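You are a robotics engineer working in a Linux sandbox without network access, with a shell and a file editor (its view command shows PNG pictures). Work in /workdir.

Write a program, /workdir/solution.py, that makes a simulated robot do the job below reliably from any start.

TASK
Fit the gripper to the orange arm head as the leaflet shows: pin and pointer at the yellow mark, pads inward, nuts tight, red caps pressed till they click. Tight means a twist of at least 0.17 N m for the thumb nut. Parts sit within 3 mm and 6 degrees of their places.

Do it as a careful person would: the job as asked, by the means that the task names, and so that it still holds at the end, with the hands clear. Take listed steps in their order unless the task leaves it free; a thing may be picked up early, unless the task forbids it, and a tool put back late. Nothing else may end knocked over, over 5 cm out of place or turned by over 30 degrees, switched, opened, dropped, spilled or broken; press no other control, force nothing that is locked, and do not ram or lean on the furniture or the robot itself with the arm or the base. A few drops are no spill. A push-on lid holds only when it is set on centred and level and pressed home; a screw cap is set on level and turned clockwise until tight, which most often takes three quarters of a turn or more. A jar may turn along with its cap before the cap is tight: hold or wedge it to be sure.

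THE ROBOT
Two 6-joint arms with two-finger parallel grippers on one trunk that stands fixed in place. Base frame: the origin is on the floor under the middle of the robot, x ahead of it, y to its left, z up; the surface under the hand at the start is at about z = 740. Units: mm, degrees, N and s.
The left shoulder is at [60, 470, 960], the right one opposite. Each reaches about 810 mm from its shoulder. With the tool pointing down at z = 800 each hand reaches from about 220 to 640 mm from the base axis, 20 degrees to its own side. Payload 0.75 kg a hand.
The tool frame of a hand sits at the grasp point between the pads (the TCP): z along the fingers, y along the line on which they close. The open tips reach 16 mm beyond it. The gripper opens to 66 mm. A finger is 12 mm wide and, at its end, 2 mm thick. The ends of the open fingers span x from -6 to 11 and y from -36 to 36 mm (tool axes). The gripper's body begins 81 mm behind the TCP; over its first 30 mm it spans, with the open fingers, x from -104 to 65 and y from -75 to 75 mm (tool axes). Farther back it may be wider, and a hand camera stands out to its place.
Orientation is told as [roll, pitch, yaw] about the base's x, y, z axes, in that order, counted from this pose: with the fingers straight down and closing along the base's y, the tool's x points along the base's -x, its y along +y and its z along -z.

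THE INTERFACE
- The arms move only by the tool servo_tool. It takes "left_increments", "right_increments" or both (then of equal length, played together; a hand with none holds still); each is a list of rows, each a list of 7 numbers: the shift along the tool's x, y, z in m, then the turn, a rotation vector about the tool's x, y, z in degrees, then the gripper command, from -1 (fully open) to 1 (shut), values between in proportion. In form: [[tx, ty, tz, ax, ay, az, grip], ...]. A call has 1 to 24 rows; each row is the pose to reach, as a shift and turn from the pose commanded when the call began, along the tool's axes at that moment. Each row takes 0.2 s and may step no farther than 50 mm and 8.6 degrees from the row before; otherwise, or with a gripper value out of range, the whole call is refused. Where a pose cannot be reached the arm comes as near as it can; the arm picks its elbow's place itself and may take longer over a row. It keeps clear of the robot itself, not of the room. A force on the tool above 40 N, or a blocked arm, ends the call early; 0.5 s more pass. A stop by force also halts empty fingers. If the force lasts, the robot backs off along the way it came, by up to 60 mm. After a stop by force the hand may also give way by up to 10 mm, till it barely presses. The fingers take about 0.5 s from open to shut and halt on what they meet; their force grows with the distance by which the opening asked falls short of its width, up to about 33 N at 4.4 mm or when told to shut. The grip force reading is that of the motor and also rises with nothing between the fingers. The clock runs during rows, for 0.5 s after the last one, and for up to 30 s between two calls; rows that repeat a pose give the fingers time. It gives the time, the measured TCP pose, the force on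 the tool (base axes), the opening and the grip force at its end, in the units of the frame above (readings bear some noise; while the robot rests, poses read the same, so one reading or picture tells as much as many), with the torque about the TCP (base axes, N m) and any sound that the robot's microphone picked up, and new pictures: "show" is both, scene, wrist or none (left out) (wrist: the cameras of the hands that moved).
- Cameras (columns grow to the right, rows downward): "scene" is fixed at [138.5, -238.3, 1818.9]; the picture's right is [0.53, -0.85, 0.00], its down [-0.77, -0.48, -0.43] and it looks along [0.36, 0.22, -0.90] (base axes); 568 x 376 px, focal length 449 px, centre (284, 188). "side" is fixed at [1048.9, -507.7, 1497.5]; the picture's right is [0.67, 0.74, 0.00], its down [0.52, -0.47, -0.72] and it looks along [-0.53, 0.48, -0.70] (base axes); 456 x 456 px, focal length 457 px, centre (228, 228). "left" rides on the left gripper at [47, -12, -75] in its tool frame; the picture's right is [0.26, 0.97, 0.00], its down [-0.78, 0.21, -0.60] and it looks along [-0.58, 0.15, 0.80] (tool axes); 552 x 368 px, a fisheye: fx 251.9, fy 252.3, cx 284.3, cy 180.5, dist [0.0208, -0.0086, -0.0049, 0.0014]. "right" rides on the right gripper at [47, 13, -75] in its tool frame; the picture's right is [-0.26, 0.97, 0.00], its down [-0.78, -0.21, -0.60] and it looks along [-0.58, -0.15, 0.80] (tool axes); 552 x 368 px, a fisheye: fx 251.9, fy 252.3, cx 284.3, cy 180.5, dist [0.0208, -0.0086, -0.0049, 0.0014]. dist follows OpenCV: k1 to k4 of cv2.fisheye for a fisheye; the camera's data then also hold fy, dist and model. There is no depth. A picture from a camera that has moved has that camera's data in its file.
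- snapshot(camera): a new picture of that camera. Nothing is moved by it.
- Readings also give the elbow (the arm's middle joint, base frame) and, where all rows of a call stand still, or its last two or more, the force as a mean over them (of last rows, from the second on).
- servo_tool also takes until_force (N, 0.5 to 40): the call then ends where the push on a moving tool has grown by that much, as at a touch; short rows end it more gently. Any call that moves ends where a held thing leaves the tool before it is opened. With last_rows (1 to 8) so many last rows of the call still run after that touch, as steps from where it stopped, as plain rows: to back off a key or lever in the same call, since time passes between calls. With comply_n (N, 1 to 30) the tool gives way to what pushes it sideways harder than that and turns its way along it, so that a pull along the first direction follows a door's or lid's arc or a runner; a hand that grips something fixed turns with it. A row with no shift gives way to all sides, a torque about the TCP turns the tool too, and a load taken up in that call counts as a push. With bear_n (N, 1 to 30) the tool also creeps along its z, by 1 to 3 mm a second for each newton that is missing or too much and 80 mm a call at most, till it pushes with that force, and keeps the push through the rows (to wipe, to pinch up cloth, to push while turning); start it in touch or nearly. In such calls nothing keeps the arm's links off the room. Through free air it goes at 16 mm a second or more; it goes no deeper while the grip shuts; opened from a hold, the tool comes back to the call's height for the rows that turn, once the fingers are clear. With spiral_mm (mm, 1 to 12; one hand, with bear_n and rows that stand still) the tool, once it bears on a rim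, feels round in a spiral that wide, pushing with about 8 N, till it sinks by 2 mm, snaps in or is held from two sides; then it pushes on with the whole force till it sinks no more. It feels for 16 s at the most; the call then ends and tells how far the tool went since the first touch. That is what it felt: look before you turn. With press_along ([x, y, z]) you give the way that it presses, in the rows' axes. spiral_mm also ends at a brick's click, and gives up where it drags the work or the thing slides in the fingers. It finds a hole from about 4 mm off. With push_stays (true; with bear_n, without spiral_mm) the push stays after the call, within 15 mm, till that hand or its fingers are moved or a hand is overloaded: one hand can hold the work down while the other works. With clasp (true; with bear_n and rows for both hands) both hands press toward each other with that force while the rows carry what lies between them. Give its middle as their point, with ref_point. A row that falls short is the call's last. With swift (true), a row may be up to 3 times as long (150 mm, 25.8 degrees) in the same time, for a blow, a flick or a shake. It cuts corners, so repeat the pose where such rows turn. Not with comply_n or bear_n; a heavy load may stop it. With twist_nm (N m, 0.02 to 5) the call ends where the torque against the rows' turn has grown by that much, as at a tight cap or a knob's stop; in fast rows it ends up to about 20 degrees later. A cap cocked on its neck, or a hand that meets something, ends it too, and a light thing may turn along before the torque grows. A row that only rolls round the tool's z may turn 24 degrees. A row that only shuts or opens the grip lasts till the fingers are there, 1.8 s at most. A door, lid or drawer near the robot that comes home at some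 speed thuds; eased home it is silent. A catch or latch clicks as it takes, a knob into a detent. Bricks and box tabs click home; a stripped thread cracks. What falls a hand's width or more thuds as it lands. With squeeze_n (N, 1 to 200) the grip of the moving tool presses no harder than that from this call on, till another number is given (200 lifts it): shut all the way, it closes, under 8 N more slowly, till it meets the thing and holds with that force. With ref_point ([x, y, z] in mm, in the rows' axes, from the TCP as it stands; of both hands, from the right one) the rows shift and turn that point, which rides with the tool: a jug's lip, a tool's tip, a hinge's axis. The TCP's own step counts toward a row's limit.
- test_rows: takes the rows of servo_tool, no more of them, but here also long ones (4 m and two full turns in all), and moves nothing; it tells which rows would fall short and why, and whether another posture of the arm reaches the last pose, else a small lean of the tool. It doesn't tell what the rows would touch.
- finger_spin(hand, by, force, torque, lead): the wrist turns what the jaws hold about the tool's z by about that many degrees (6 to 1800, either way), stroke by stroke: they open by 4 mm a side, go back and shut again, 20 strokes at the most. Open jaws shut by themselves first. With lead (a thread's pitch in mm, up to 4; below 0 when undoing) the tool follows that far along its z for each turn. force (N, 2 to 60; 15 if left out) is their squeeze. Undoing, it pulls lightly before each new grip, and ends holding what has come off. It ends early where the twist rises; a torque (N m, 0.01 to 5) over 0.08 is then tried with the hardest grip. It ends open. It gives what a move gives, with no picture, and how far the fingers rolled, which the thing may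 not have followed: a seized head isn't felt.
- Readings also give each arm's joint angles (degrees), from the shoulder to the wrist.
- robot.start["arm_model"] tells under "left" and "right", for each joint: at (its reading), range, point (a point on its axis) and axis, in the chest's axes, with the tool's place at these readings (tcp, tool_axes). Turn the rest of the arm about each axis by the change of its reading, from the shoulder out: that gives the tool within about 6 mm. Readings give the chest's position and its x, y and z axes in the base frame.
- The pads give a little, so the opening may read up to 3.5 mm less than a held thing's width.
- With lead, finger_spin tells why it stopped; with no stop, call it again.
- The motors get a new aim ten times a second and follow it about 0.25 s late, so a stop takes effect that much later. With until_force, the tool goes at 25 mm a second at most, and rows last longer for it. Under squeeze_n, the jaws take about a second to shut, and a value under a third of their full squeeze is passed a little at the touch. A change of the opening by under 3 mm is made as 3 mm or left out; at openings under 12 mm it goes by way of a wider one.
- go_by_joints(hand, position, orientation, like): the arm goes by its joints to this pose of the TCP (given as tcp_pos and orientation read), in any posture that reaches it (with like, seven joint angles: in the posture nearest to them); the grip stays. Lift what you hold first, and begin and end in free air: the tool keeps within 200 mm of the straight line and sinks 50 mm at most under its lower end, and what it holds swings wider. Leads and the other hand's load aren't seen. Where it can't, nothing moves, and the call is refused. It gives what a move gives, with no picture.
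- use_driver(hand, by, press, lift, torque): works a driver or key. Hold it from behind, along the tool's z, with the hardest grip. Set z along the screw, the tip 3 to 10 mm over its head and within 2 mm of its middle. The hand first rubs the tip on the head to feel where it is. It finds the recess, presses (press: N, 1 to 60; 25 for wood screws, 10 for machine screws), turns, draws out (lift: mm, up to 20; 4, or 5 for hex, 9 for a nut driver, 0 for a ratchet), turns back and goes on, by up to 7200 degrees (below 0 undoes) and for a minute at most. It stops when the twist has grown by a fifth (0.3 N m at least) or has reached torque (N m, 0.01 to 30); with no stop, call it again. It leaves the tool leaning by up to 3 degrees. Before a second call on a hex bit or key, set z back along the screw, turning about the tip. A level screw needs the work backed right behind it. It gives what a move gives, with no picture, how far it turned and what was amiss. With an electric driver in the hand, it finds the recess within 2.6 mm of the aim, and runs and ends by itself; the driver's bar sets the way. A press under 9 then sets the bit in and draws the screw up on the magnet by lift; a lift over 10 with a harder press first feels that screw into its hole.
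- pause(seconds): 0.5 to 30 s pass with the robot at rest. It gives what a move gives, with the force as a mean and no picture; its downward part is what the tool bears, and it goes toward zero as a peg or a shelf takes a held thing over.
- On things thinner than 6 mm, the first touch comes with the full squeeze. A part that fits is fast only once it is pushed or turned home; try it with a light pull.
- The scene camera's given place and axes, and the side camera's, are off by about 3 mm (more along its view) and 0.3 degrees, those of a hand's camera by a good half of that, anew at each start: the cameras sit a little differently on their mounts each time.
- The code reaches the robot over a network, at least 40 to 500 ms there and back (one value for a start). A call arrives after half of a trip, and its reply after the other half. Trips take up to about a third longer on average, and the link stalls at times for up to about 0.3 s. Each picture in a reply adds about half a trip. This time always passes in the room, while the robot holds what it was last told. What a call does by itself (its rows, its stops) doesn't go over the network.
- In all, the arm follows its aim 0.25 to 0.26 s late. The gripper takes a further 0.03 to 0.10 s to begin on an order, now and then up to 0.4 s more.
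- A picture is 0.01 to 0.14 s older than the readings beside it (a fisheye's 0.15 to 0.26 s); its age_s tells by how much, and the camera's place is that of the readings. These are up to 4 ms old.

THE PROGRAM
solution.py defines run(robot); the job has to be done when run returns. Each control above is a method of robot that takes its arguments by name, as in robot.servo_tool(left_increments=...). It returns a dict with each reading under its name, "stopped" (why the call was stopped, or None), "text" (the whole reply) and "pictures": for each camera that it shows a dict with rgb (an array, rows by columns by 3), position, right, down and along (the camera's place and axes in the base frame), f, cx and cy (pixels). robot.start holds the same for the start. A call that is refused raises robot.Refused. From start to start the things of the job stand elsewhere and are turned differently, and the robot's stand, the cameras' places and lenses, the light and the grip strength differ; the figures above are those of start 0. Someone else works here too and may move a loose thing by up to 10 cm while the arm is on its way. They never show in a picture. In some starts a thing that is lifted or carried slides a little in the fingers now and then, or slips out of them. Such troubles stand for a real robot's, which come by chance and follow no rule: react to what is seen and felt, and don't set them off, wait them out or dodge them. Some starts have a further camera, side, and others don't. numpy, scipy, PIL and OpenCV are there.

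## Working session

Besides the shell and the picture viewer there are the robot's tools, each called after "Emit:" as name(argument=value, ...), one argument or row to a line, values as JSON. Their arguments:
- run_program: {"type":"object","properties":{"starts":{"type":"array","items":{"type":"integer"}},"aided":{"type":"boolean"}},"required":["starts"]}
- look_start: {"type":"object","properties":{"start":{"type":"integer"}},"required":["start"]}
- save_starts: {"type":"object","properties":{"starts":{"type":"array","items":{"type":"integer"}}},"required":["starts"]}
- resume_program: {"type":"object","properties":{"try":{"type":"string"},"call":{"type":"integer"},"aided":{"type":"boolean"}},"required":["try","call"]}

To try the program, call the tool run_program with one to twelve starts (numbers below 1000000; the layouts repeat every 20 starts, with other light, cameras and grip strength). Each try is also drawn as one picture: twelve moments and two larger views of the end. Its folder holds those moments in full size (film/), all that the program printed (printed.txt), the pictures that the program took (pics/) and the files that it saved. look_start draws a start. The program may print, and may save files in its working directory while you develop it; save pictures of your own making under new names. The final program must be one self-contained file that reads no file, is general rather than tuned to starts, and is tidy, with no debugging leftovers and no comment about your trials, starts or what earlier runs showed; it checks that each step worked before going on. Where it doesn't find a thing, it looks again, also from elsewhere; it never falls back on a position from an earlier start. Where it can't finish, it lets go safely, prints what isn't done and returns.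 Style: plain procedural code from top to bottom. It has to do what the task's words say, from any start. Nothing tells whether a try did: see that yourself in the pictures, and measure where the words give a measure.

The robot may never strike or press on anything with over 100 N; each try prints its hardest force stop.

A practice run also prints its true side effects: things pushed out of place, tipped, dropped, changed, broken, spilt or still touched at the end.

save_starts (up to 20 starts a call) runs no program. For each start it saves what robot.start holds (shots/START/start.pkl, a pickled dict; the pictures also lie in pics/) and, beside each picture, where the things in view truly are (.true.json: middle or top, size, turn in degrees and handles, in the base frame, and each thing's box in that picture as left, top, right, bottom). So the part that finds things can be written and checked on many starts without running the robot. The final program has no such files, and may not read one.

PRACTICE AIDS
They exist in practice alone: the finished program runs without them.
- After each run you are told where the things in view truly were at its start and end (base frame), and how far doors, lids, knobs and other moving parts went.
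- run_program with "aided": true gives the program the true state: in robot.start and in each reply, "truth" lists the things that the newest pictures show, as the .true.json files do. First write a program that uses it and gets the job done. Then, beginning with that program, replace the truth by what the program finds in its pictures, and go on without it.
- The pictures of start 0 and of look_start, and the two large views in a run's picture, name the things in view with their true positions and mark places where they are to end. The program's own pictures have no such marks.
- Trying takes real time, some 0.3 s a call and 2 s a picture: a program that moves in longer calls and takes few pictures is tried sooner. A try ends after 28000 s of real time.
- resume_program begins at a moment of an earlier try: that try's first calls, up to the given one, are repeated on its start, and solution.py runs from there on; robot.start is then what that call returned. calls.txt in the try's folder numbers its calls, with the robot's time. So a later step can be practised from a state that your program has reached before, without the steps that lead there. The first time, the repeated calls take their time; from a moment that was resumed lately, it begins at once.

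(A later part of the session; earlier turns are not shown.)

```bash
cd /workdir && ls && wc -l src/*.py exp/*.py && cat b.sh && cat src/a_geometry.py src/b_shapes.py
```

```text
__pycache__
an1.py
b.sh
c1.py
c2.py
c3.py
c4.py
c5.py
dev.py
dv.py
exp
g1.py
g10.py
g2.py
g3.py
g4.py
g5.py
g6.py
g7.py
g8.py
g9.py
geo.py
head.pkl
headposes.pkl
heads.pkl
j1.py
j2.py
j3.py
j4.py
lib.py
mk.py
mont.py
p1.py
pics
plot.py
runs
shots
solution.py
src
start0
v1.py
v2.py
v3.py
v4.py
v5.py
v6.py
view
    119 src/a_geometry.py
    168 src/b_shapes.py
    285 src/c_vision.py
    343 src/d_motion.py
    154 src/e_plan.py
    167 src/f_job.py
      1 exp/blob.py
     23 exp/e1.py
     28 exp/e2.py
     19 exp/e3.py
     25 exp/e4.py
     71 exp/lib0.py
      6 exp/t1.py
     12 exp/t2.py
      5 exp/t3.py
     10 exp/t4.py
     12 exp/t5.py
     75 exp/tail.py
   1523 total
#!/bin/bash
cd /workdir; cat src/*.py > lib.py; if [ -n "$1" ]; then cat lib.py exp/tail.py exp/blob.py exp/$1.py > solution.py; else cp lib.py solution.py; fi; python -m py_compile solution.py
"""Fit the gripper kit to the orange arm head, in the order of the leaflet.

Units are mm, degrees and N. A pose is a 4 x 4 matrix. The parts are found with the scene camera and measured with the
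hand cameras, by fitting models of their shapes to the pictures. Each arm is first calibrated on the head's flange.
"""
import itertools

import cv2
import numpy as np
from scipy.optimize import least_squares
from scipy.spatial import ConvexHull
from scipy.spatial.transform import Rotation

inv, norm = np.linalg.inv, np.linalg.norm


class Trouble(Exception):
    """A step did not work."""


# ---------------------------------------------------------------- poses and the arms' geometry

def pose(shift=(0, 0, 0), turn=(0, 0, 0)):
    T = np.eye(4)
    T[:3, :3] = cv2.Rodrigues(np.radians(np.array(turn, float)))[0]
    T[:3, 3] = shift
    return T


def twist(T):
    """The shift and the turn of a pose, as six numbers."""
    return np.r_[T[:3, 3], Rotation.from_matrix(T[:3, :3]).as_rotvec(degrees=True)]


def upright(x, y, z, yaw=0.0):
    return pose((x, y, z), (0, 0, yaw))


def raised(T, height):
    return pose((0, 0, height)) @ T


def carried(T, points):
    return np.asarray(points, float) @ T[:3, :3].T + T[:3, 3]


def yaw_of(T):
    return np.degrees(np.arctan2(T[1, 0] - T[0, 1], T[0, 0] + T[1, 1]))


def tilt_of(T):
    return np.degrees(np.arccos(np.clip(T[2, 2], -1, 1)))


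HANDS = ("left", "right")
SIDE = {"left": 1, "right": -1}
UPPER_ARM, FOREARM, HAND_LENGTH = np.hypot(59.5, 300), 300.05, 199.8
ELBOW_BEND = np.degrees(np.arctan2(59.5, 300))
JOINT_LOW = np.array([-175, -104, 2, -175, 0, -175])
JOINT_HIGH = np.array([175, 75, 178, 175, 126, 175])
DOWN = pose(turn=(0, 180, 0))
TIP = pose((5, 0, 15.5))  # the point between the fingertips, in the tool frame


def shoulder(hand):
    return np.array([60, 470 * SIDE[hand], 960.0])


def links(hand, q):
    """The frames of the six joints and of the tool at these joint angles."""
    s = -SIDE[hand]
    frames = [pose(shoulder(hand), (0, 0, s * q[0]))]
    for shift, turn in (((0, 0, 0), (0, q[1], 0)), ((59.5, 0, 300), (0, q[2], 0)), ((0, 0, FOREARM), (0, 0, s * q[3])),
                        ((0, 0, 0), (0, q[4], 0)), ((0, 0, 0), (0, 0, s * q[5])), ((0, 0, HAND_LENGTH), (0, 0, 0))):
        frames.append(frames[-1] @ pose(shift, turn))
    return frames


def forward(hand, q):
    return links(hand, q)[-1]


def jacobian(hand, q, point=None):
    """How a point of the tool shifts (mm) and the tool turns (degrees), in base axes, for a degree of each joint."""
    frames, s = links(hand, q), -SIDE[hand]
    point = frames[-1][:3, 3] if point is None else point
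    axes = np.array([s * F[:3, 2] if i in (0, 3, 5) else F[:3, 1] for i, F in enumerate(frames[:6])])
    return np.c_[np.radians(np.cross(axes, [point - F[:3, 3] for F in frames[:6]])), axes].T


def difference(goal, T):
    """The shift and the turn, in base axes, that take T to the goal."""
    return np.r_[goal[:3, 3] - T[:3, 3], twist(goal @ inv(T))[3:]]


def wrist_reach(hand, T):
    """The way from the shoulder to the wrist for this tool pose."""
    return T[:3, 3] - HAND_LENGTH * T[:3, 2] - shoulder(hand)


def backward(hand, T):
    """The joint angles for this tool pose, or None where it is out of reach."""
    s, d = -SIDE[hand], wrist_reach(hand, T)
    cosine = (d @ d - UPPER_ARM ** 2 - FOREARM ** 2) / (2 * UPPER_ARM * FOREARM)
    if cosine > 1:
        return None
    bend, heading = np.arccos(cosine), np.degrees(np.arctan2(d[1], d[0]))
    rise = np.arctan2(np.hypot(d[0], d[1]), d[2]) - np.arctan2(FOREARM * np.sin(bend), UPPER_ARM + FOREARM * cosine)
    M = (pose(turn=(0, 0, heading)) @ pose(turn=(0, np.degrees(rise + bend), 0))).T @ T
    wrist = np.degrees([s * np.arctan2(M[1, 2], M[0, 2]), np.arccos(np.clip(M[2, 2], -1, 1)),
                        s * np.arctan2(M[2, 1], -M[2, 0])])
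    return np.r_[s * heading, np.degrees(rise) - ELBOW_BEND, np.degrees(bend) + ELBOW_BEND, wrist]


def tool_at(point, yaw=0.0, lean=0.0, roll=0.0):
    """The tool pose with the fingertips at this point: leant about the closing line, then rolled sideways."""
    return pose(point, (0, 0, yaw)) @ pose(turn=(0, -lean, 0)) @ pose(turn=(roll, 0, 0)) @ DOWN @ inv(TIP)


# ---------------------------------------------------------------- shapes
# A model is a list of convex solids. Each has a colour for its top and one for its sides (None: no sure colour), and
# tells which of its edges show in a picture: t(op), b(ottom), v(ertical).

COLOURS = ("table", "grey", "dark", "yellow", "red", "orange", "blue", "hole", "gold")


def slab(outline, z0, z1, top=None, side=None, edges="tbv"):
    corners = np.array(outline, float)
    along = np.roll(corners, -1, 0) - corners
    out = np.c_[along[:, 1], -along[:, 0]] / norm(along, axis=1)[:, None]
    planes = np.r_[np.c_[out, np.zeros(len(out)), -(out * corners).sum(1)], [[0, 0, -1, z0], [0, 0, 1, -z1]]]
    centre = corners.mean(0)
    return dict(corners=corners, planes=planes, centre=centre, radius=norm(corners - centre, axis=1).max(),
                z=(z0, z1), colours=(side, top), edges=edges)


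def block(x0, x1, y0, y1, z0, z1, *looks):
    return slab([(x0, y0), (x1, y0), (x1, y1), (x0, y1)], z0, z1, *looks)


def strip(length, width, corner, z0, z1, *looks):
    x, y = length / 2, width / 2
    half = [(x, corner - y), (x, y - corner), (x - corner, y), (corner - x, y)]
    return slab(half + [(-a, -b) for a, b in half], z0, z1, *looks)


def rod(x, y, radius, z0, z1, top=None, side=None, edges="tbv"):
    return dict(centre=np.array([x, y], float), radius=radius, z=(z0, z1), colours=(side, top), edges=edges)


def spot(x, y, radius, z, colour=None):
    return rod(x, y, radius, z - 0.01, z + 0.03 - radius / 1000, colour, None, "t")


def placed(model, T):
    """The model as it stands upright at this pose."""
    flat, solids = upright(*T[:3, 3], yaw_of(T)), []
    for s in model:
        rest = (s["z"][0] + T[2, 3], s["z"][1] + T[2, 3], s["colours"][1], s["colours"][0], s["edges"])
        if "corners" in s:
            solids.append(slab(s["corners"] @ flat[:2, :2].T + flat[:2, 3], *rest))
        else:
            solids.append(rod(*(flat[:2, :2] @ s["centre"] + flat[:2, 3]), s["radius"], *rest))
    return solids


TABLE_Z, FLANGE_Z = 740.0, 840.0
STUD_Y, PIN_Y, POST_X = 60.0, 35.0, 43.3
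ROBOT_STAND = dict(block(-300, 160, -640, 640, 0, 835), margin=12)

# The head's origin is the middle of the flange's face; the yellow mark lies towards -y.
HEAD = [block(-107, 170, -108, 108, -100, -92, "dark", None, ""), rod(0, 0, 90, -92, -22, "orange", "orange", ""),
        block(60, 140, -66, 66, -92, -24, "orange", "orange", ""), block(140, 168, -25, 25, -92, -35, None, None, ""),
        rod(0, 0, 76, -22, 0, "grey", None, "t"), spot(0, 0, 14.6, 0),
        block(-12.6, 12.6, -98.7, -75, -19, -3, "yellow", "yellow"), block(-12.6, 12.6, 75, 98.7, -19, -3, "blue", "blue"),
        spot(0, -PIN_Y, 11.4, 0, "yellow"), spot(0, -PIN_Y, 7.2, 0), spot(0, PIN_Y, 11.4, 0, "blue"), spot(0, PIN_Y, 7.2, 0),
        rod(0, -STUD_Y, 4, 0, 37, None, None, "tbv"), rod(0, STUD_Y, 4, 0, 37, None, None, "tbv")]

# A part's origin is the middle of its underside. The plate's pin hole and the body's pointer lie towards +x, the
# finger's pad towards -y.
CARRIAGE = [block(-15, 15, -24, 14.7, 42.2, 47.5, "grey"), block(-5, 5, -5, 5, 47.5, 58.5, "grey"),
            rod(0, 0, 3.6, 58.5, 68.4, None, None, "tv")]
MODELS = {
    "pin": [rod(0, 0, 6, 0.3, 24.8, "dark", "dark")],
    "ring": [rod(0, 0, 14, 0.6, 24.6, "yellow", "yellow"), spot(0, 0, 9, 24.6, "hole")],
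    "plate": [strip(148, 50, 8, 0, 12, "blue", "blue"), spot(0, 0, 14.8, 12), spot(PIN_Y, 0, 6.8, 12, "hole"),
              spot(STUD_Y, 0, 4.6, 12, "hole"), spot(-STUD_Y, 0, 4.6, 12, "hole")],
    "body": [block(-20, 20, -62, 62, 0.5, 42.2, "dark", "dark"), strip(148, 32, 6.4, 0, 8, "grey"),
             slab([(74, -9.4), (86.5, 0), (74, 9.4)], 0, 8, "yellow", "yellow"),
             block(-8, 8, -19.3, 19.3, 42, 42.6, "grey", None, "t"), spot(STUD_Y, 0, 4.8, 8), spot(-STUD_Y, 0, 4.8, 8)]
    + placed(CARRIAGE, upright(0, POST_X, 0)) + placed(CARRIAGE, upright(0, -POST_X, 0, 180)),
    "washer": [rod(0, 0, 11, 0, 9, "grey"), spot(0, 0, 4.5, 9, "hole")],
    "nut": [rod(0, 0, 12, 8.2, 24, "gold", "yellow"), rod(0, 0, 8.6, 0, 8.2, None, None, "bv")],
    "finger": [block(-12, 12, -15.3, 12, 0, 12.2, "grey"), block(-12, 12, -24, -15.3, 0, 55, "grey"),
               block(-10, 10, -28, -24, 27, 53, "dark", "dark"), block(-5.5, 5.5, -5.5, 5.5, 12.2, 12.23, "hole", None, "t")],
    "cap": [rod(0, 0, 9, 0, 14.7, "red", "red", "bv"), rod(0, 0, 7.5, 14.7, 17, "red", "red", "t")],
}
ROUND = ("pin", "ring", "washer", "nut", "cap")

# One of the robot's fingers, as sections along the tool's z: z, x from, x to, and how far its inner and outer faces
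# stand outside the opening.
JAW = np.array([[15.5, 0.6, 9.9, 0, 1.5], [0, -5, 12.9, 1.6, 7.1], [-20, -12.5, 16.6, 3.8, 17], [-38, -19.6, 20.1, 5.8, 25],
                [-46, -24, 30, 6.7, 26], [-58, -27, 31, 8, 27], [-62, -27, 18, 8, 27], [-84, -20, 18, 8, 27]])


def jaw_corners(section, opening, side):
    z, x0, x1, inner, outer = section
    return np.array([[x, side * (opening / 2 + y), z] for x, y in ((x0, inner), (x1, inner), (x1, outer), (x0, outer))])


def jaw_solids(opening):
    """Both fingers in the tool frame, a little oversize, as what they hide in a hand camera's picture."""
    hulls = [ConvexHull(np.concatenate([jaw_corners(s, opening, side) for s in part]))
             for side in (1, -1) for part in (JAW[:4], JAW[3:7], JAW[6:])]
    return [dict(planes=hull.equations - [0, 0, 0, 0.9]) for hull in hulls]


def extent(model):
    """The middle of a model and the radius of a ball round it."""
    low = np.min([np.r_[s["corners"].min(0) if "corners" in s else s["centre"] - s["radius"], s["z"][0]] for s in model], 0)
    high = np.max([np.r_[s["corners"].max(0) if "corners" in s else s["centre"] + s["radius"], s["z"][1]] for s in model], 0)
    return (low + high) / 2, np.hypot((high - low)[:2].max(), high[2] - low[2]) / 2


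def cast(model, origin, rays):
    """For each ray: how far it goes before it meets the model, and the index of the colour there (-1: none sure)."""
    nearest, colour = np.full(len(rays), np.inf), np.full(len(rays), -1)
    rays = np.where(abs(rays) < 1e-9, 1e-9, rays)
    for s in model:
        if "planes" in s:
            slope = s["planes"][:, :3] @ rays.T
            t = -(s["planes"] @ np.r_[origin, 1])[:, None] / slope
            enter, leave = np.where(slope < 0, t, 0).max(0), np.where(slope > 0, t, np.inf).min(0)
        else:
            d, a = origin[:2] - s["centre"], rays[:, 0] ** 2 + rays[:, 1] ** 2
            mid = -(rays[:, :2] @ d) / a
            half = np.sqrt(np.maximum(mid ** 2 - (d @ d - s["radius"] ** 2) / a, 0))
            t = (np.array(s["z"])[:, None] - origin[2]) / rays[:, 2]
            enter, leave = np.maximum(np.maximum(mid - half, t.min(0)), 0), np.minimum(mid + half, t.max(0))
        hit = (enter < leave) & (enter < nearest)
        nearest[hit] = enter[hit]
        if "colours" in s:
            side, top = (COLOURS.index(c) if c else -1 for c in s["colours"])
            colour[hit] = np.where(origin[2] + enter[hit] * rays[hit, 2] > s["z"][1] - 1e-3, top, side)
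    return nearest, colour


def edge_points(model, eye, spacing):
    """Points along the model's edges as seen from the eye, and the edges' directions there."""
    points, directions, lines = [], [], []
    for s in model:
        z0, z1 = s["z"]
        levels = [z for flag, z in (("b", z0), ("t", z1)) if flag in s["edges"]]
        if "corners" in s:
            posts = s["corners"]
            lines += [((*a, z), (*b, z)) for z in levels for a, b in zip(posts, np.roll(posts, -1, 0))]
        else:
            count = max(12, int(2 * np.pi * s["radius"] / spacing))
            angles = np.arange(count) * 2 * np.pi / count
            out = np.c_[np.cos(angles), np.sin(angles)]
            for z in levels:
                points.append(np.c_[s["centre"] + s["radius"] * out, np.full(count, z)])
                directions.append(np.c_[-out[:, 1], out[:, 0], np.zeros(count)])
            d = eye[:2] - s["centre"]
            grazing = np.arctan2(d[1], d[0]) + np.arccos(min(1, s["radius"] / norm(d))) * np.array([1, -1])
            posts = s["centre"] + s["radius"] * np.c_[np.cos(grazing), np.sin(grazing)]
        if "v" in s["edges"]:
            lines += [((*a, z0), (*a, z1)) for a in posts]
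    for a, b in np.array(lines):
        count = max(2, int(norm(b - a) / spacing))
        points.append(a + np.outer((np.arange(count) + 0.7) / (count + 0.4), b - a))
        directions.append(np.tile((b - a) / norm(b - a), (count, 1)))
    return np.concatenate(points), np.concatenate(directions)


def distances(model, points):
    """How far each point stays outside the model's solids, taken as columns that reach down to the table."""
    least = np.full(len(points), np.inf)
    for s in model:
        if "planes" in s:
            beside = (s["planes"][:-2, :2] @ points[:, :2].T + s["planes"][:-2, 3:]).max(0)
        else:
            beside = norm(points[:, :2] - s["centre"], axis=1) - s["radius"]
        least = np.minimum(least, np.maximum(beside, points[:, 2] - s["z"][1]) - s.get("margin", 0))
    return least
```

```bash
cd /workdir && cat src/c_vision.py
```

```text
# ---------------------------------------------------------------- pictures
# A view holds a picture, its camera's lens and pose, a map for each colour, and the robot's fingers in front of it.

def ramp(value, low, high):
    return np.clip((value - low) / (high - low), 0, 1)


def table_colour(rgb):
    """The colour of the green table in this picture, or None where too little of it shows."""
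    pixels = rgb[::2, ::2].reshape(-1, 3).astype(np.float32)
    green = (pixels[:, 1] > 1.07 * pixels[:, 0]) & (pixels[:, 1] > 1.07 * pixels[:, 2]) & (pixels[:, 1] > 50)
    return np.median(pixels[green], 0) if green.mean() > 0.04 else None


def colour_maps(smooth, table):
    """How well each pixel goes with each of the colours, after balancing the picture on the table's green."""
    balanced = smooth * np.float32([117, 150, 122] / table)
    bright = balanced.max(2) / 150
    r, g, b = np.log(balanced + 8).transpose(2, 0, 1)
    green, warm = ramp(g - (r + b) / 2, 0.09, 0.17), (r - b) / 2
    plain = 1 - ramp(abs(warm), 0.1, 0.22)
    table = green * plain * ramp(bright, 0.25, 0.45)
    dark = np.maximum((1 - table) * plain * ramp(bright, 0.95, 0.6), ramp(bright, 0.42, 0.28))
    yellow = ramp(g - b, 0.22, 0.45) * ramp(warm, 0.08, 0.2) * ramp(r - g, 0.65, 0.45)
    return np.dstack([table, (1 - green) * plain * ramp(bright, 0.4, 0.65), dark, yellow,
                      ramp(r - g, 0.2, 0.55) * ramp(g - b, 0.45, 0.25), ramp(r - g, 0.35, 0.55) * ramp(g - b, 0.15, 0.35),
                      ramp(-warm, 0.15, 0.3), np.maximum.reduce([table, dark, ramp(bright, 0.85, 0.6)]),
                      yellow * ramp(bright, 0.6, 0.85)])


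def camera_pose(picture):
    T = pose(picture["position"])
    T[:3, :3] = Rotation.from_matrix(np.transpose([picture[axis] for axis in ("right", "down", "along")])).as_matrix()
    return T


def make_view(picture, camera, table):
    smooth = cv2.GaussianBlur(picture["rgb"].astype(np.float32), (0, 0), 0.6)
    return dict(lens=picture, pose=camera, smooth=smooth, maps=colour_maps(smooth, table), jaws=[], tool=np.eye(4))


def pixels_of(view, points):
    lens, (x, y, z) = view["lens"], carried(inv(view["pose"]), points).T
    if lens.get("model") != "fisheye":
        z = np.maximum(z, 1e-6)
        return np.c_[lens["cx"] - 0.5 + lens["f"] * x / z, lens["cy"] - 0.5 + lens["f"] * y / z]
    off_axis = np.maximum(np.hypot(x, y), 1e-9)
    angle = np.minimum(np.arctan2(off_axis, z), 1.5)
    scale = angle * np.polyval([*lens["dist"][::-1], 1], angle ** 2) / off_axis
    return np.c_[lens["cx"] + lens["f"] * scale * x, lens["cy"] + lens["fy"] * scale * y]


def sample(image, pixels):
    """The image's values at a grid of pixel positions."""
    pixels = np.clip(pixels, -9, 9999).astype(np.float32)
    return cv2.remap(image, pixels[..., 0], pixels[..., 1], cv2.INTER_LINEAR)


def shown(view, points, others=(), depth=0.0):
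    """Which points lie in the picture and are not hidden by the fingers or the other solids (up to depth behind them)."""
    eye, lens = view["pose"][:3, 3], view["lens"]
    pixels, rays = pixels_of(view, points), points - eye
    seen = ((pixels > 3) & (pixels < np.array(view["smooth"].shape[1::-1]) - 4)).all(1)
    nearest = cast(others, eye, rays)[0]
    if view["jaws"]:
        seen &= np.hypot(pixels[:, 0] - lens["cx"], pixels[:, 1] - lens["cy"]) < 1.05 * lens["f"]
        to_tool = inv(view["tool"])
        nearest = np.minimum(nearest, cast(view["jaws"], carried(to_tool, eye), rays @ to_tool[:3, :3].T)[0])
    return seen & (nearest > 1 + (depth - 0.5) / norm(rays, axis=1))


def match_colours(view, model, T, reach, others=(), on_table=True):
    """Slide the model's image by up to reach mm over the picture. Gives the best score (0 to 1) and the pose there."""
    middle, radius = extent(model)
    eye, target = view["pose"][:3, 3], carried(T, middle)
    line = (target - eye) / norm(target - eye)
    across = np.cross(line, view["pose"][:3, 1])
    across = np.array([across, np.cross(line, across)]) / norm(across)
    cell = min(radius / 13, 3.0)
    inner, slide = int(radius * 1.15 / cell) + 4, int(np.ceil(reach / cell))
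    steps = np.arange(-inner - slide, inner + slide + 1) * cell
    grid = target + steps[:, None, None] * across[1] + steps[None, :, None] * across[0]
    points, size, core = grid.reshape(-1, 3), len(steps), slice(slide, len(steps) - slide)
    known = shown(view, points, others, 3 * radius if on_table else 0).reshape(size, size).astype(np.float32)
    maps = sample(view["maps"], pixels_of(view, points).reshape(size, size, 2))
    depth, colour = cast(model, carried(inv(T), eye), (grid[core, core].reshape(-1, 3) - eye) @ T[:3, :3])
    body, colour = np.isfinite(depth).reshape(2 * inner + 1, -1).astype(np.uint8), colour.reshape(2 * inner + 1, -1)
    if on_table:
        colour[(cv2.dilate(body, np.ones((7, 7))) > 0) & (body == 0)] = COLOURS.index("table")
    misfit, weight, total = 0, 0, 0
    for index in np.unique(colour[colour >= 0]):
        mask = (colour == index).astype(np.float32)
        agree = cv2.matchTemplate(maps[..., index] * known, mask / mask.sum(), cv2.TM_CCORR)
        share, say = cv2.matchTemplate(known, mask / mask.sum(), cv2.TM_CCORR), mask.sum() ** 0.4
        misfit = misfit + say * share * np.log(0.04 + 0.96 * np.clip(agree / (share + 1e-3), 0, 1))
        weight, total = weight + say * share, total + say
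    inside = cv2.matchTemplate(known, np.float32(body / body.sum()), cv2.TM_CCORR)
    scores = np.exp(misfit / (weight + 1e-3 * total)) * np.clip(0.85 + 0.15 * inside, 0, 1) * ramp(inside, 0.05, 0.45)
    row, column = np.unravel_index(scores.argmax(), scores.shape)
    ray = grid[inner + row, inner + column] - eye
    ray *= (target[2] - eye[2]) / min(ray[2], -1e-3) if on_table else norm(target - eye) / norm(ray)
    return float(scores[row, column]), pose(eye + ray - target) @ T


def nearest_edges(view, pixels, normals, width):
    """For each pixel: how far along its normal the likeliest edge lies, and how clear that edge is (0 to 1)."""
    steps = np.arange(-int(5 * width + 3), int(5 * width + 3) + 1) * 0.5
    profile = sample(view["smooth"], pixels[:, None] + normals[:, None] * steps[:, None])
    slope = norm(profile[:, 2:] - profile[:, :-2], axis=2)
    before, here, after, steps = slope[:, :-2], slope[:, 1:-1], slope[:, 2:], steps[2:-2]
    clear = here ** 2 / (here ** 2 + 64) * (here > before) * (here >= after)
    best = np.arange(len(pixels)), (clear * np.exp(-0.5 * (steps / width) ** 2)).argmax(1)
    fine = 0.25 * (before - after)[best] / np.minimum((before - 2 * here + after)[best], -1e-6)
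    return steps[best[1]] + np.clip(fine, -0.5, 0.5), clear[best]


def fit_edges(view, model, T, spread, widths=(3, 2, 1.5, 1), others=(), pivot=None):
    """Move the model till its edges lie on the picture's. Spread tells how unsure its pose is, in the pivot's frame.

    Gives the share of its edges that were found, the pose, and what the picture tells about it (an information matrix).
    """
    pivot = T if pivot is None else pivot
    local, eye, x = inv(pivot) @ T, view["pose"][:3, 3], np.zeros(6)
    prior = np.diag(1 / np.array(spread, float) ** 2)
    for width in widths:
        now = pivot @ pose(x[:3], x[3:]) @ local
        own_eye = carried(inv(now), eye)
        points, directions = edge_points(model, own_eye, 3 * norm(own_eye) / view["lens"]["f"])
        rays = points - own_eye
        seen = (cast(model, own_eye, rays)[0] > 1 - 0.5 / norm(rays, axis=1)) & shown(view, carried(now, points), others)
        if seen.sum() < 8:
            return 0.0, T, np.zeros((6, 6))
        points, directions = points[seen], directions[seen]
        pixels = pixels_of(view, carried(now, points))
        normals = (pixels_of(view, carried(now, points + 0.1 * directions)) - pixels)[:, ::-1] * [-1, 1]
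        normals /= norm(normals, axis=1)[:, None] + 1e-9
        miss, clear = nearest_edges(view, pixels, normals, width)
        moved = [pixels_of(view, carried(pivot @ pose(y[:3], y[3:]) @ local, points)) for y in x + 0.01 * np.eye(6)]
        slope, step = ((np.array(moved) - pixels) * normals).sum(2).T / 0.01, np.zeros(6)
        for _ in range(8):
            weight = clear / (1 + ((miss - slope @ step) / (0.6 * width)) ** 2) ** 2
            information = slope.T @ (weight[:, None] * slope)
            step = np.linalg.solve(information + prior, slope.T @ (weight * miss) - prior @ x)
        x += step
    found = (ramp(clear, 0.1, 0.5) * ramp(abs(miss - slope @ step), 1.4, 0.7)).mean()
    return float(found), pivot @ pose(x[:3], x[3:]) @ local, information


# ---------------------------------------------------------------- finding things on the table

MAP_CELL = 2.0
MAP_X, MAP_Y = np.meshgrid(np.arange(170, 900, MAP_CELL), np.arange(-640, 640, MAP_CELL), indexing="ij")
MAIN_COLOUR = dict(pin="dark", ring="yellow", plate="blue", body="grey", washer="grey", nut="yellow", finger="grey", cap="red")


def map_points(mask, z):
    return np.c_[MAP_X[mask], MAP_Y[mask], np.full(mask.sum(), z)]


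def from_above(view, z, others=()):
    """The colour maps on a level plane, and where that plane is in sight."""
    points = map_points(np.ones(MAP_X.shape, bool), z)
    seen = shown(view, points, others) & (distances(others, points - [0, 0, 20]) > 6)
    return sample(view["maps"], pixels_of(view, points).reshape(*MAP_X.shape, 2)), seen.reshape(MAP_X.shape)


def patches(mask):
    """The connected patches of a map, largest first, each as a mask."""
    _, labels, stats, _ = cv2.connectedComponentsWithStats(mask.astype(np.uint8))
    return [labels == i + 1 for i in np.argsort(-stats[1:, cv2.CC_STAT_AREA]) if stats[i + 1, cv2.CC_STAT_AREA] >= 12]


def disc(size):
    return cv2.getStructuringElement(cv2.MORPH_ELLIPSE, (int(size / MAP_CELL) | 1,) * 2)


def opened(mask, size):
    return cv2.morphologyEx(mask.astype(np.uint8), cv2.MORPH_OPEN, disc(size)) > 0


def grown(mask, size):
    return cv2.dilate(mask.astype(np.uint8), disc(2 * size)) > 0


def find_head(view):
    """The score and the pose of the arm head in a view from afar."""
    maps, seen = from_above(view, FLANGE_Z - 20)
    best = (0.0, None)
    for patch in patches(opened((maps[..., COLOURS.index("orange")] > 0.5) & seen, 8))[:2]:
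        for yaw in range(0, 360, 20):
            guess = upright(MAP_X[patch].mean(), MAP_Y[patch].mean(), FLANGE_Z, yaw) @ pose((-50, 0, 0))
            best = max(best, match_colours(view, HEAD, guess, 70, on_table=False), key=lambda match: match[0])
    if best[1] is None:
        return best
    eye, line = view["pose"][:3, 3], best[1][:3, 3] - view["pose"][:3, 3]
    level = upright(*(eye + line * (FLANGE_Z - eye[2]) / line[2]), yaw_of(best[1]))
    score, T = max((match_colours(view, HEAD, level @ pose(turn=(0, 0, turn)), 9, on_table=False)
                    for turn in range(-12, 13, 4)), key=lambda match: match[0])
    return score, fit_edges(view, HEAD, upright(*T[:2, 3], FLANGE_Z, yaw_of(T)), (5, 5, 0.1, 0.01, 0.01, 4), (2, 1.5, 1))[1]


def distance_to(mask):
    return MAP_CELL * cv2.distanceTransform((~mask).astype(np.uint8), cv2.DIST_L2, 5)


def map_table(views, head):
    """A map of the distance to the table's edge, and the walls: the leaflet's stand and what lies beyond the table.

    Walls are wide patches that no view shows green. They rise in steps, each given as its top and the distance to it.
    """
    bare, seen, table = np.zeros((3, *MAP_X.shape), bool)
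    for view in views:
        maps, in_sight = from_above(view, TABLE_Z, head)
        bare, seen = bare | opened(in_sight & (maps[..., 0] > 0.6), 14), seen | in_sight
    cv2.fillConvexPoly(table.view(np.uint8), cv2.convexHull(cv2.findNonZero(opened(bare, 40).view(np.uint8))), 1)
    behind = np.maximum.accumulate(opened(seen & ~bare & (MAP_X > 340), 136), 0)
    widened = cv2.dilate(behind.astype(np.uint8), np.ones((1, 41))) > 0
    return distance_to(~table), [(TABLE_Z + top, distance_to(behind & np.pad(widened, ((cells, 0), (0, 0)))[:len(behind)]))
                                 for cells, top in ((0, 80), (15, 160), (35, 280))]


def on_map(grid, points):
    cells = ((points[:, :2] - [MAP_X[0, 0], MAP_Y[0, 0]]) / MAP_CELL + 0.5).astype(int)
    return grid[tuple(np.clip(cells, 0, np.array(grid.shape) - 1).T)]


def share_shown(view, kind, T, others):
    return shown(view, carried(T, edge_points(MODELS[kind], np.array([1.0, 0, 0]), 6)[0]) + [0, 0, 2], others).mean()


def match_part(view, kind, T, reach, turns, others):
    """The best colour match of a part that stands on the table near this pose, among these turns."""
    turns = (0,) if kind in ROUND else turns
    return max((match_colours(view, MODELS[kind], T @ pose(turn=(0, 0, turn)), reach, others) for turn in turns),
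               key=lambda match: match[0])


def measure_part(view, kind, T, others):
    """Fit a part that stands on the table at about this pose, either way round. Gives a score and its pose."""
    model, best = MODELS[kind], (0.0, T)
    turn = 0.01 if kind in ROUND else 8
    for flip in {"plate": (0, 180), "body": (0, 180), "finger": (0, 45, -45, 90, -90, 180)}.get(kind, (0,)):
        middle = pose(extent(model)[0] * [kind != "body", 1, 0])
        start = upright(*T[:2, 3], TABLE_Z, yaw_of(T)) @ middle @ pose(turn=(0, 0, flip)) @ inv(middle)
        start = match_part(view, kind, start, 10, (-14, -7, 0, 7, 14), others)[1]
        found, fit, _ = fit_edges(view, model, start, (4, 4, 0.6, 0.01, 0.01, turn), (4, 3, 2, 1.5, 1), others)
        score = np.sqrt(found * match_colours(view, model, fit, 1, others)[0])
        best = max(best, (score, fit), key=lambda match: match[0])
    return best


def explain_patch(view, patch, maps, kinds, others):
    """The part that explains most of a patch on the map, as (score, kind, pose, the cells that it covers), or None."""
    cells, eye, options = map_points(patch, TABLE_Z + 6), view["pose"][:3, 3], []
    (x, y), radius = cv2.minEnclosingCircle(np.float32(cells[:, :2]))
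    for kind in kinds:
        size = extent(MODELS[kind])[1]
        if maps[patch, COLOURS.index(MAIN_COLOUR[kind])].sum() * MAP_CELL ** 2 < 0.08 * size ** 2 or radius < 0.3 * size:
            continue
        reach = min(max(radius - size, 0), 80) + 0.6 * size + 4
        score, T = match_part(view, kind, upright(x, y, TABLE_Z), reach, range(0, 360, 20), others)
        if score > 0.5:
            score, T = measure_part(view, kind, T, others)
            covered = patch.copy()
            covered[patch] = np.isfinite(cast(placed(MODELS[kind], T), eye, cells - eye)[0])
            if score > 0.62 and covered.sum() * MAP_CELL ** 2 > 0.3 * size ** 2:
                options.append((score, kind, T, covered))
    return max(options, key=lambda option: option[0] * option[3].sum() ** 0.12, default=None)


def find_parts(view, kinds, others, walls):
    """The parts of these kinds that stand on the table in a hand camera's view, each with how sure that is."""
    maps, seen = from_above(view, TABLE_Z + 6, others)
    eye, parts = view["pose"][:3, 3], []
    near = (MAP_X - eye[0]) ** 2 + (MAP_Y - eye[1]) ** 2 + (TABLE_Z - eye[2]) ** 2 < 560 ** 2
    waiting = patches(opened((maps[..., 0] < 0.5) & seen & near & (walls[0][1] > 6), 5))
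    while waiting:
        patch = waiting.pop()
        best = explain_patch(view, patch, maps, kinds, others)
        if best:
            score, kind, T, covered = best
            sure = score * (0.5 + 0.5 * share_shown(view, kind, T, others)) * (1 - norm(T[:3, 3] - eye) / 2500)
            parts.append(dict(kind=kind, pose=T, sure=sure))
            waiting += patches(opened(patch & ~grown(covered, 7), 7))
    return parts
```

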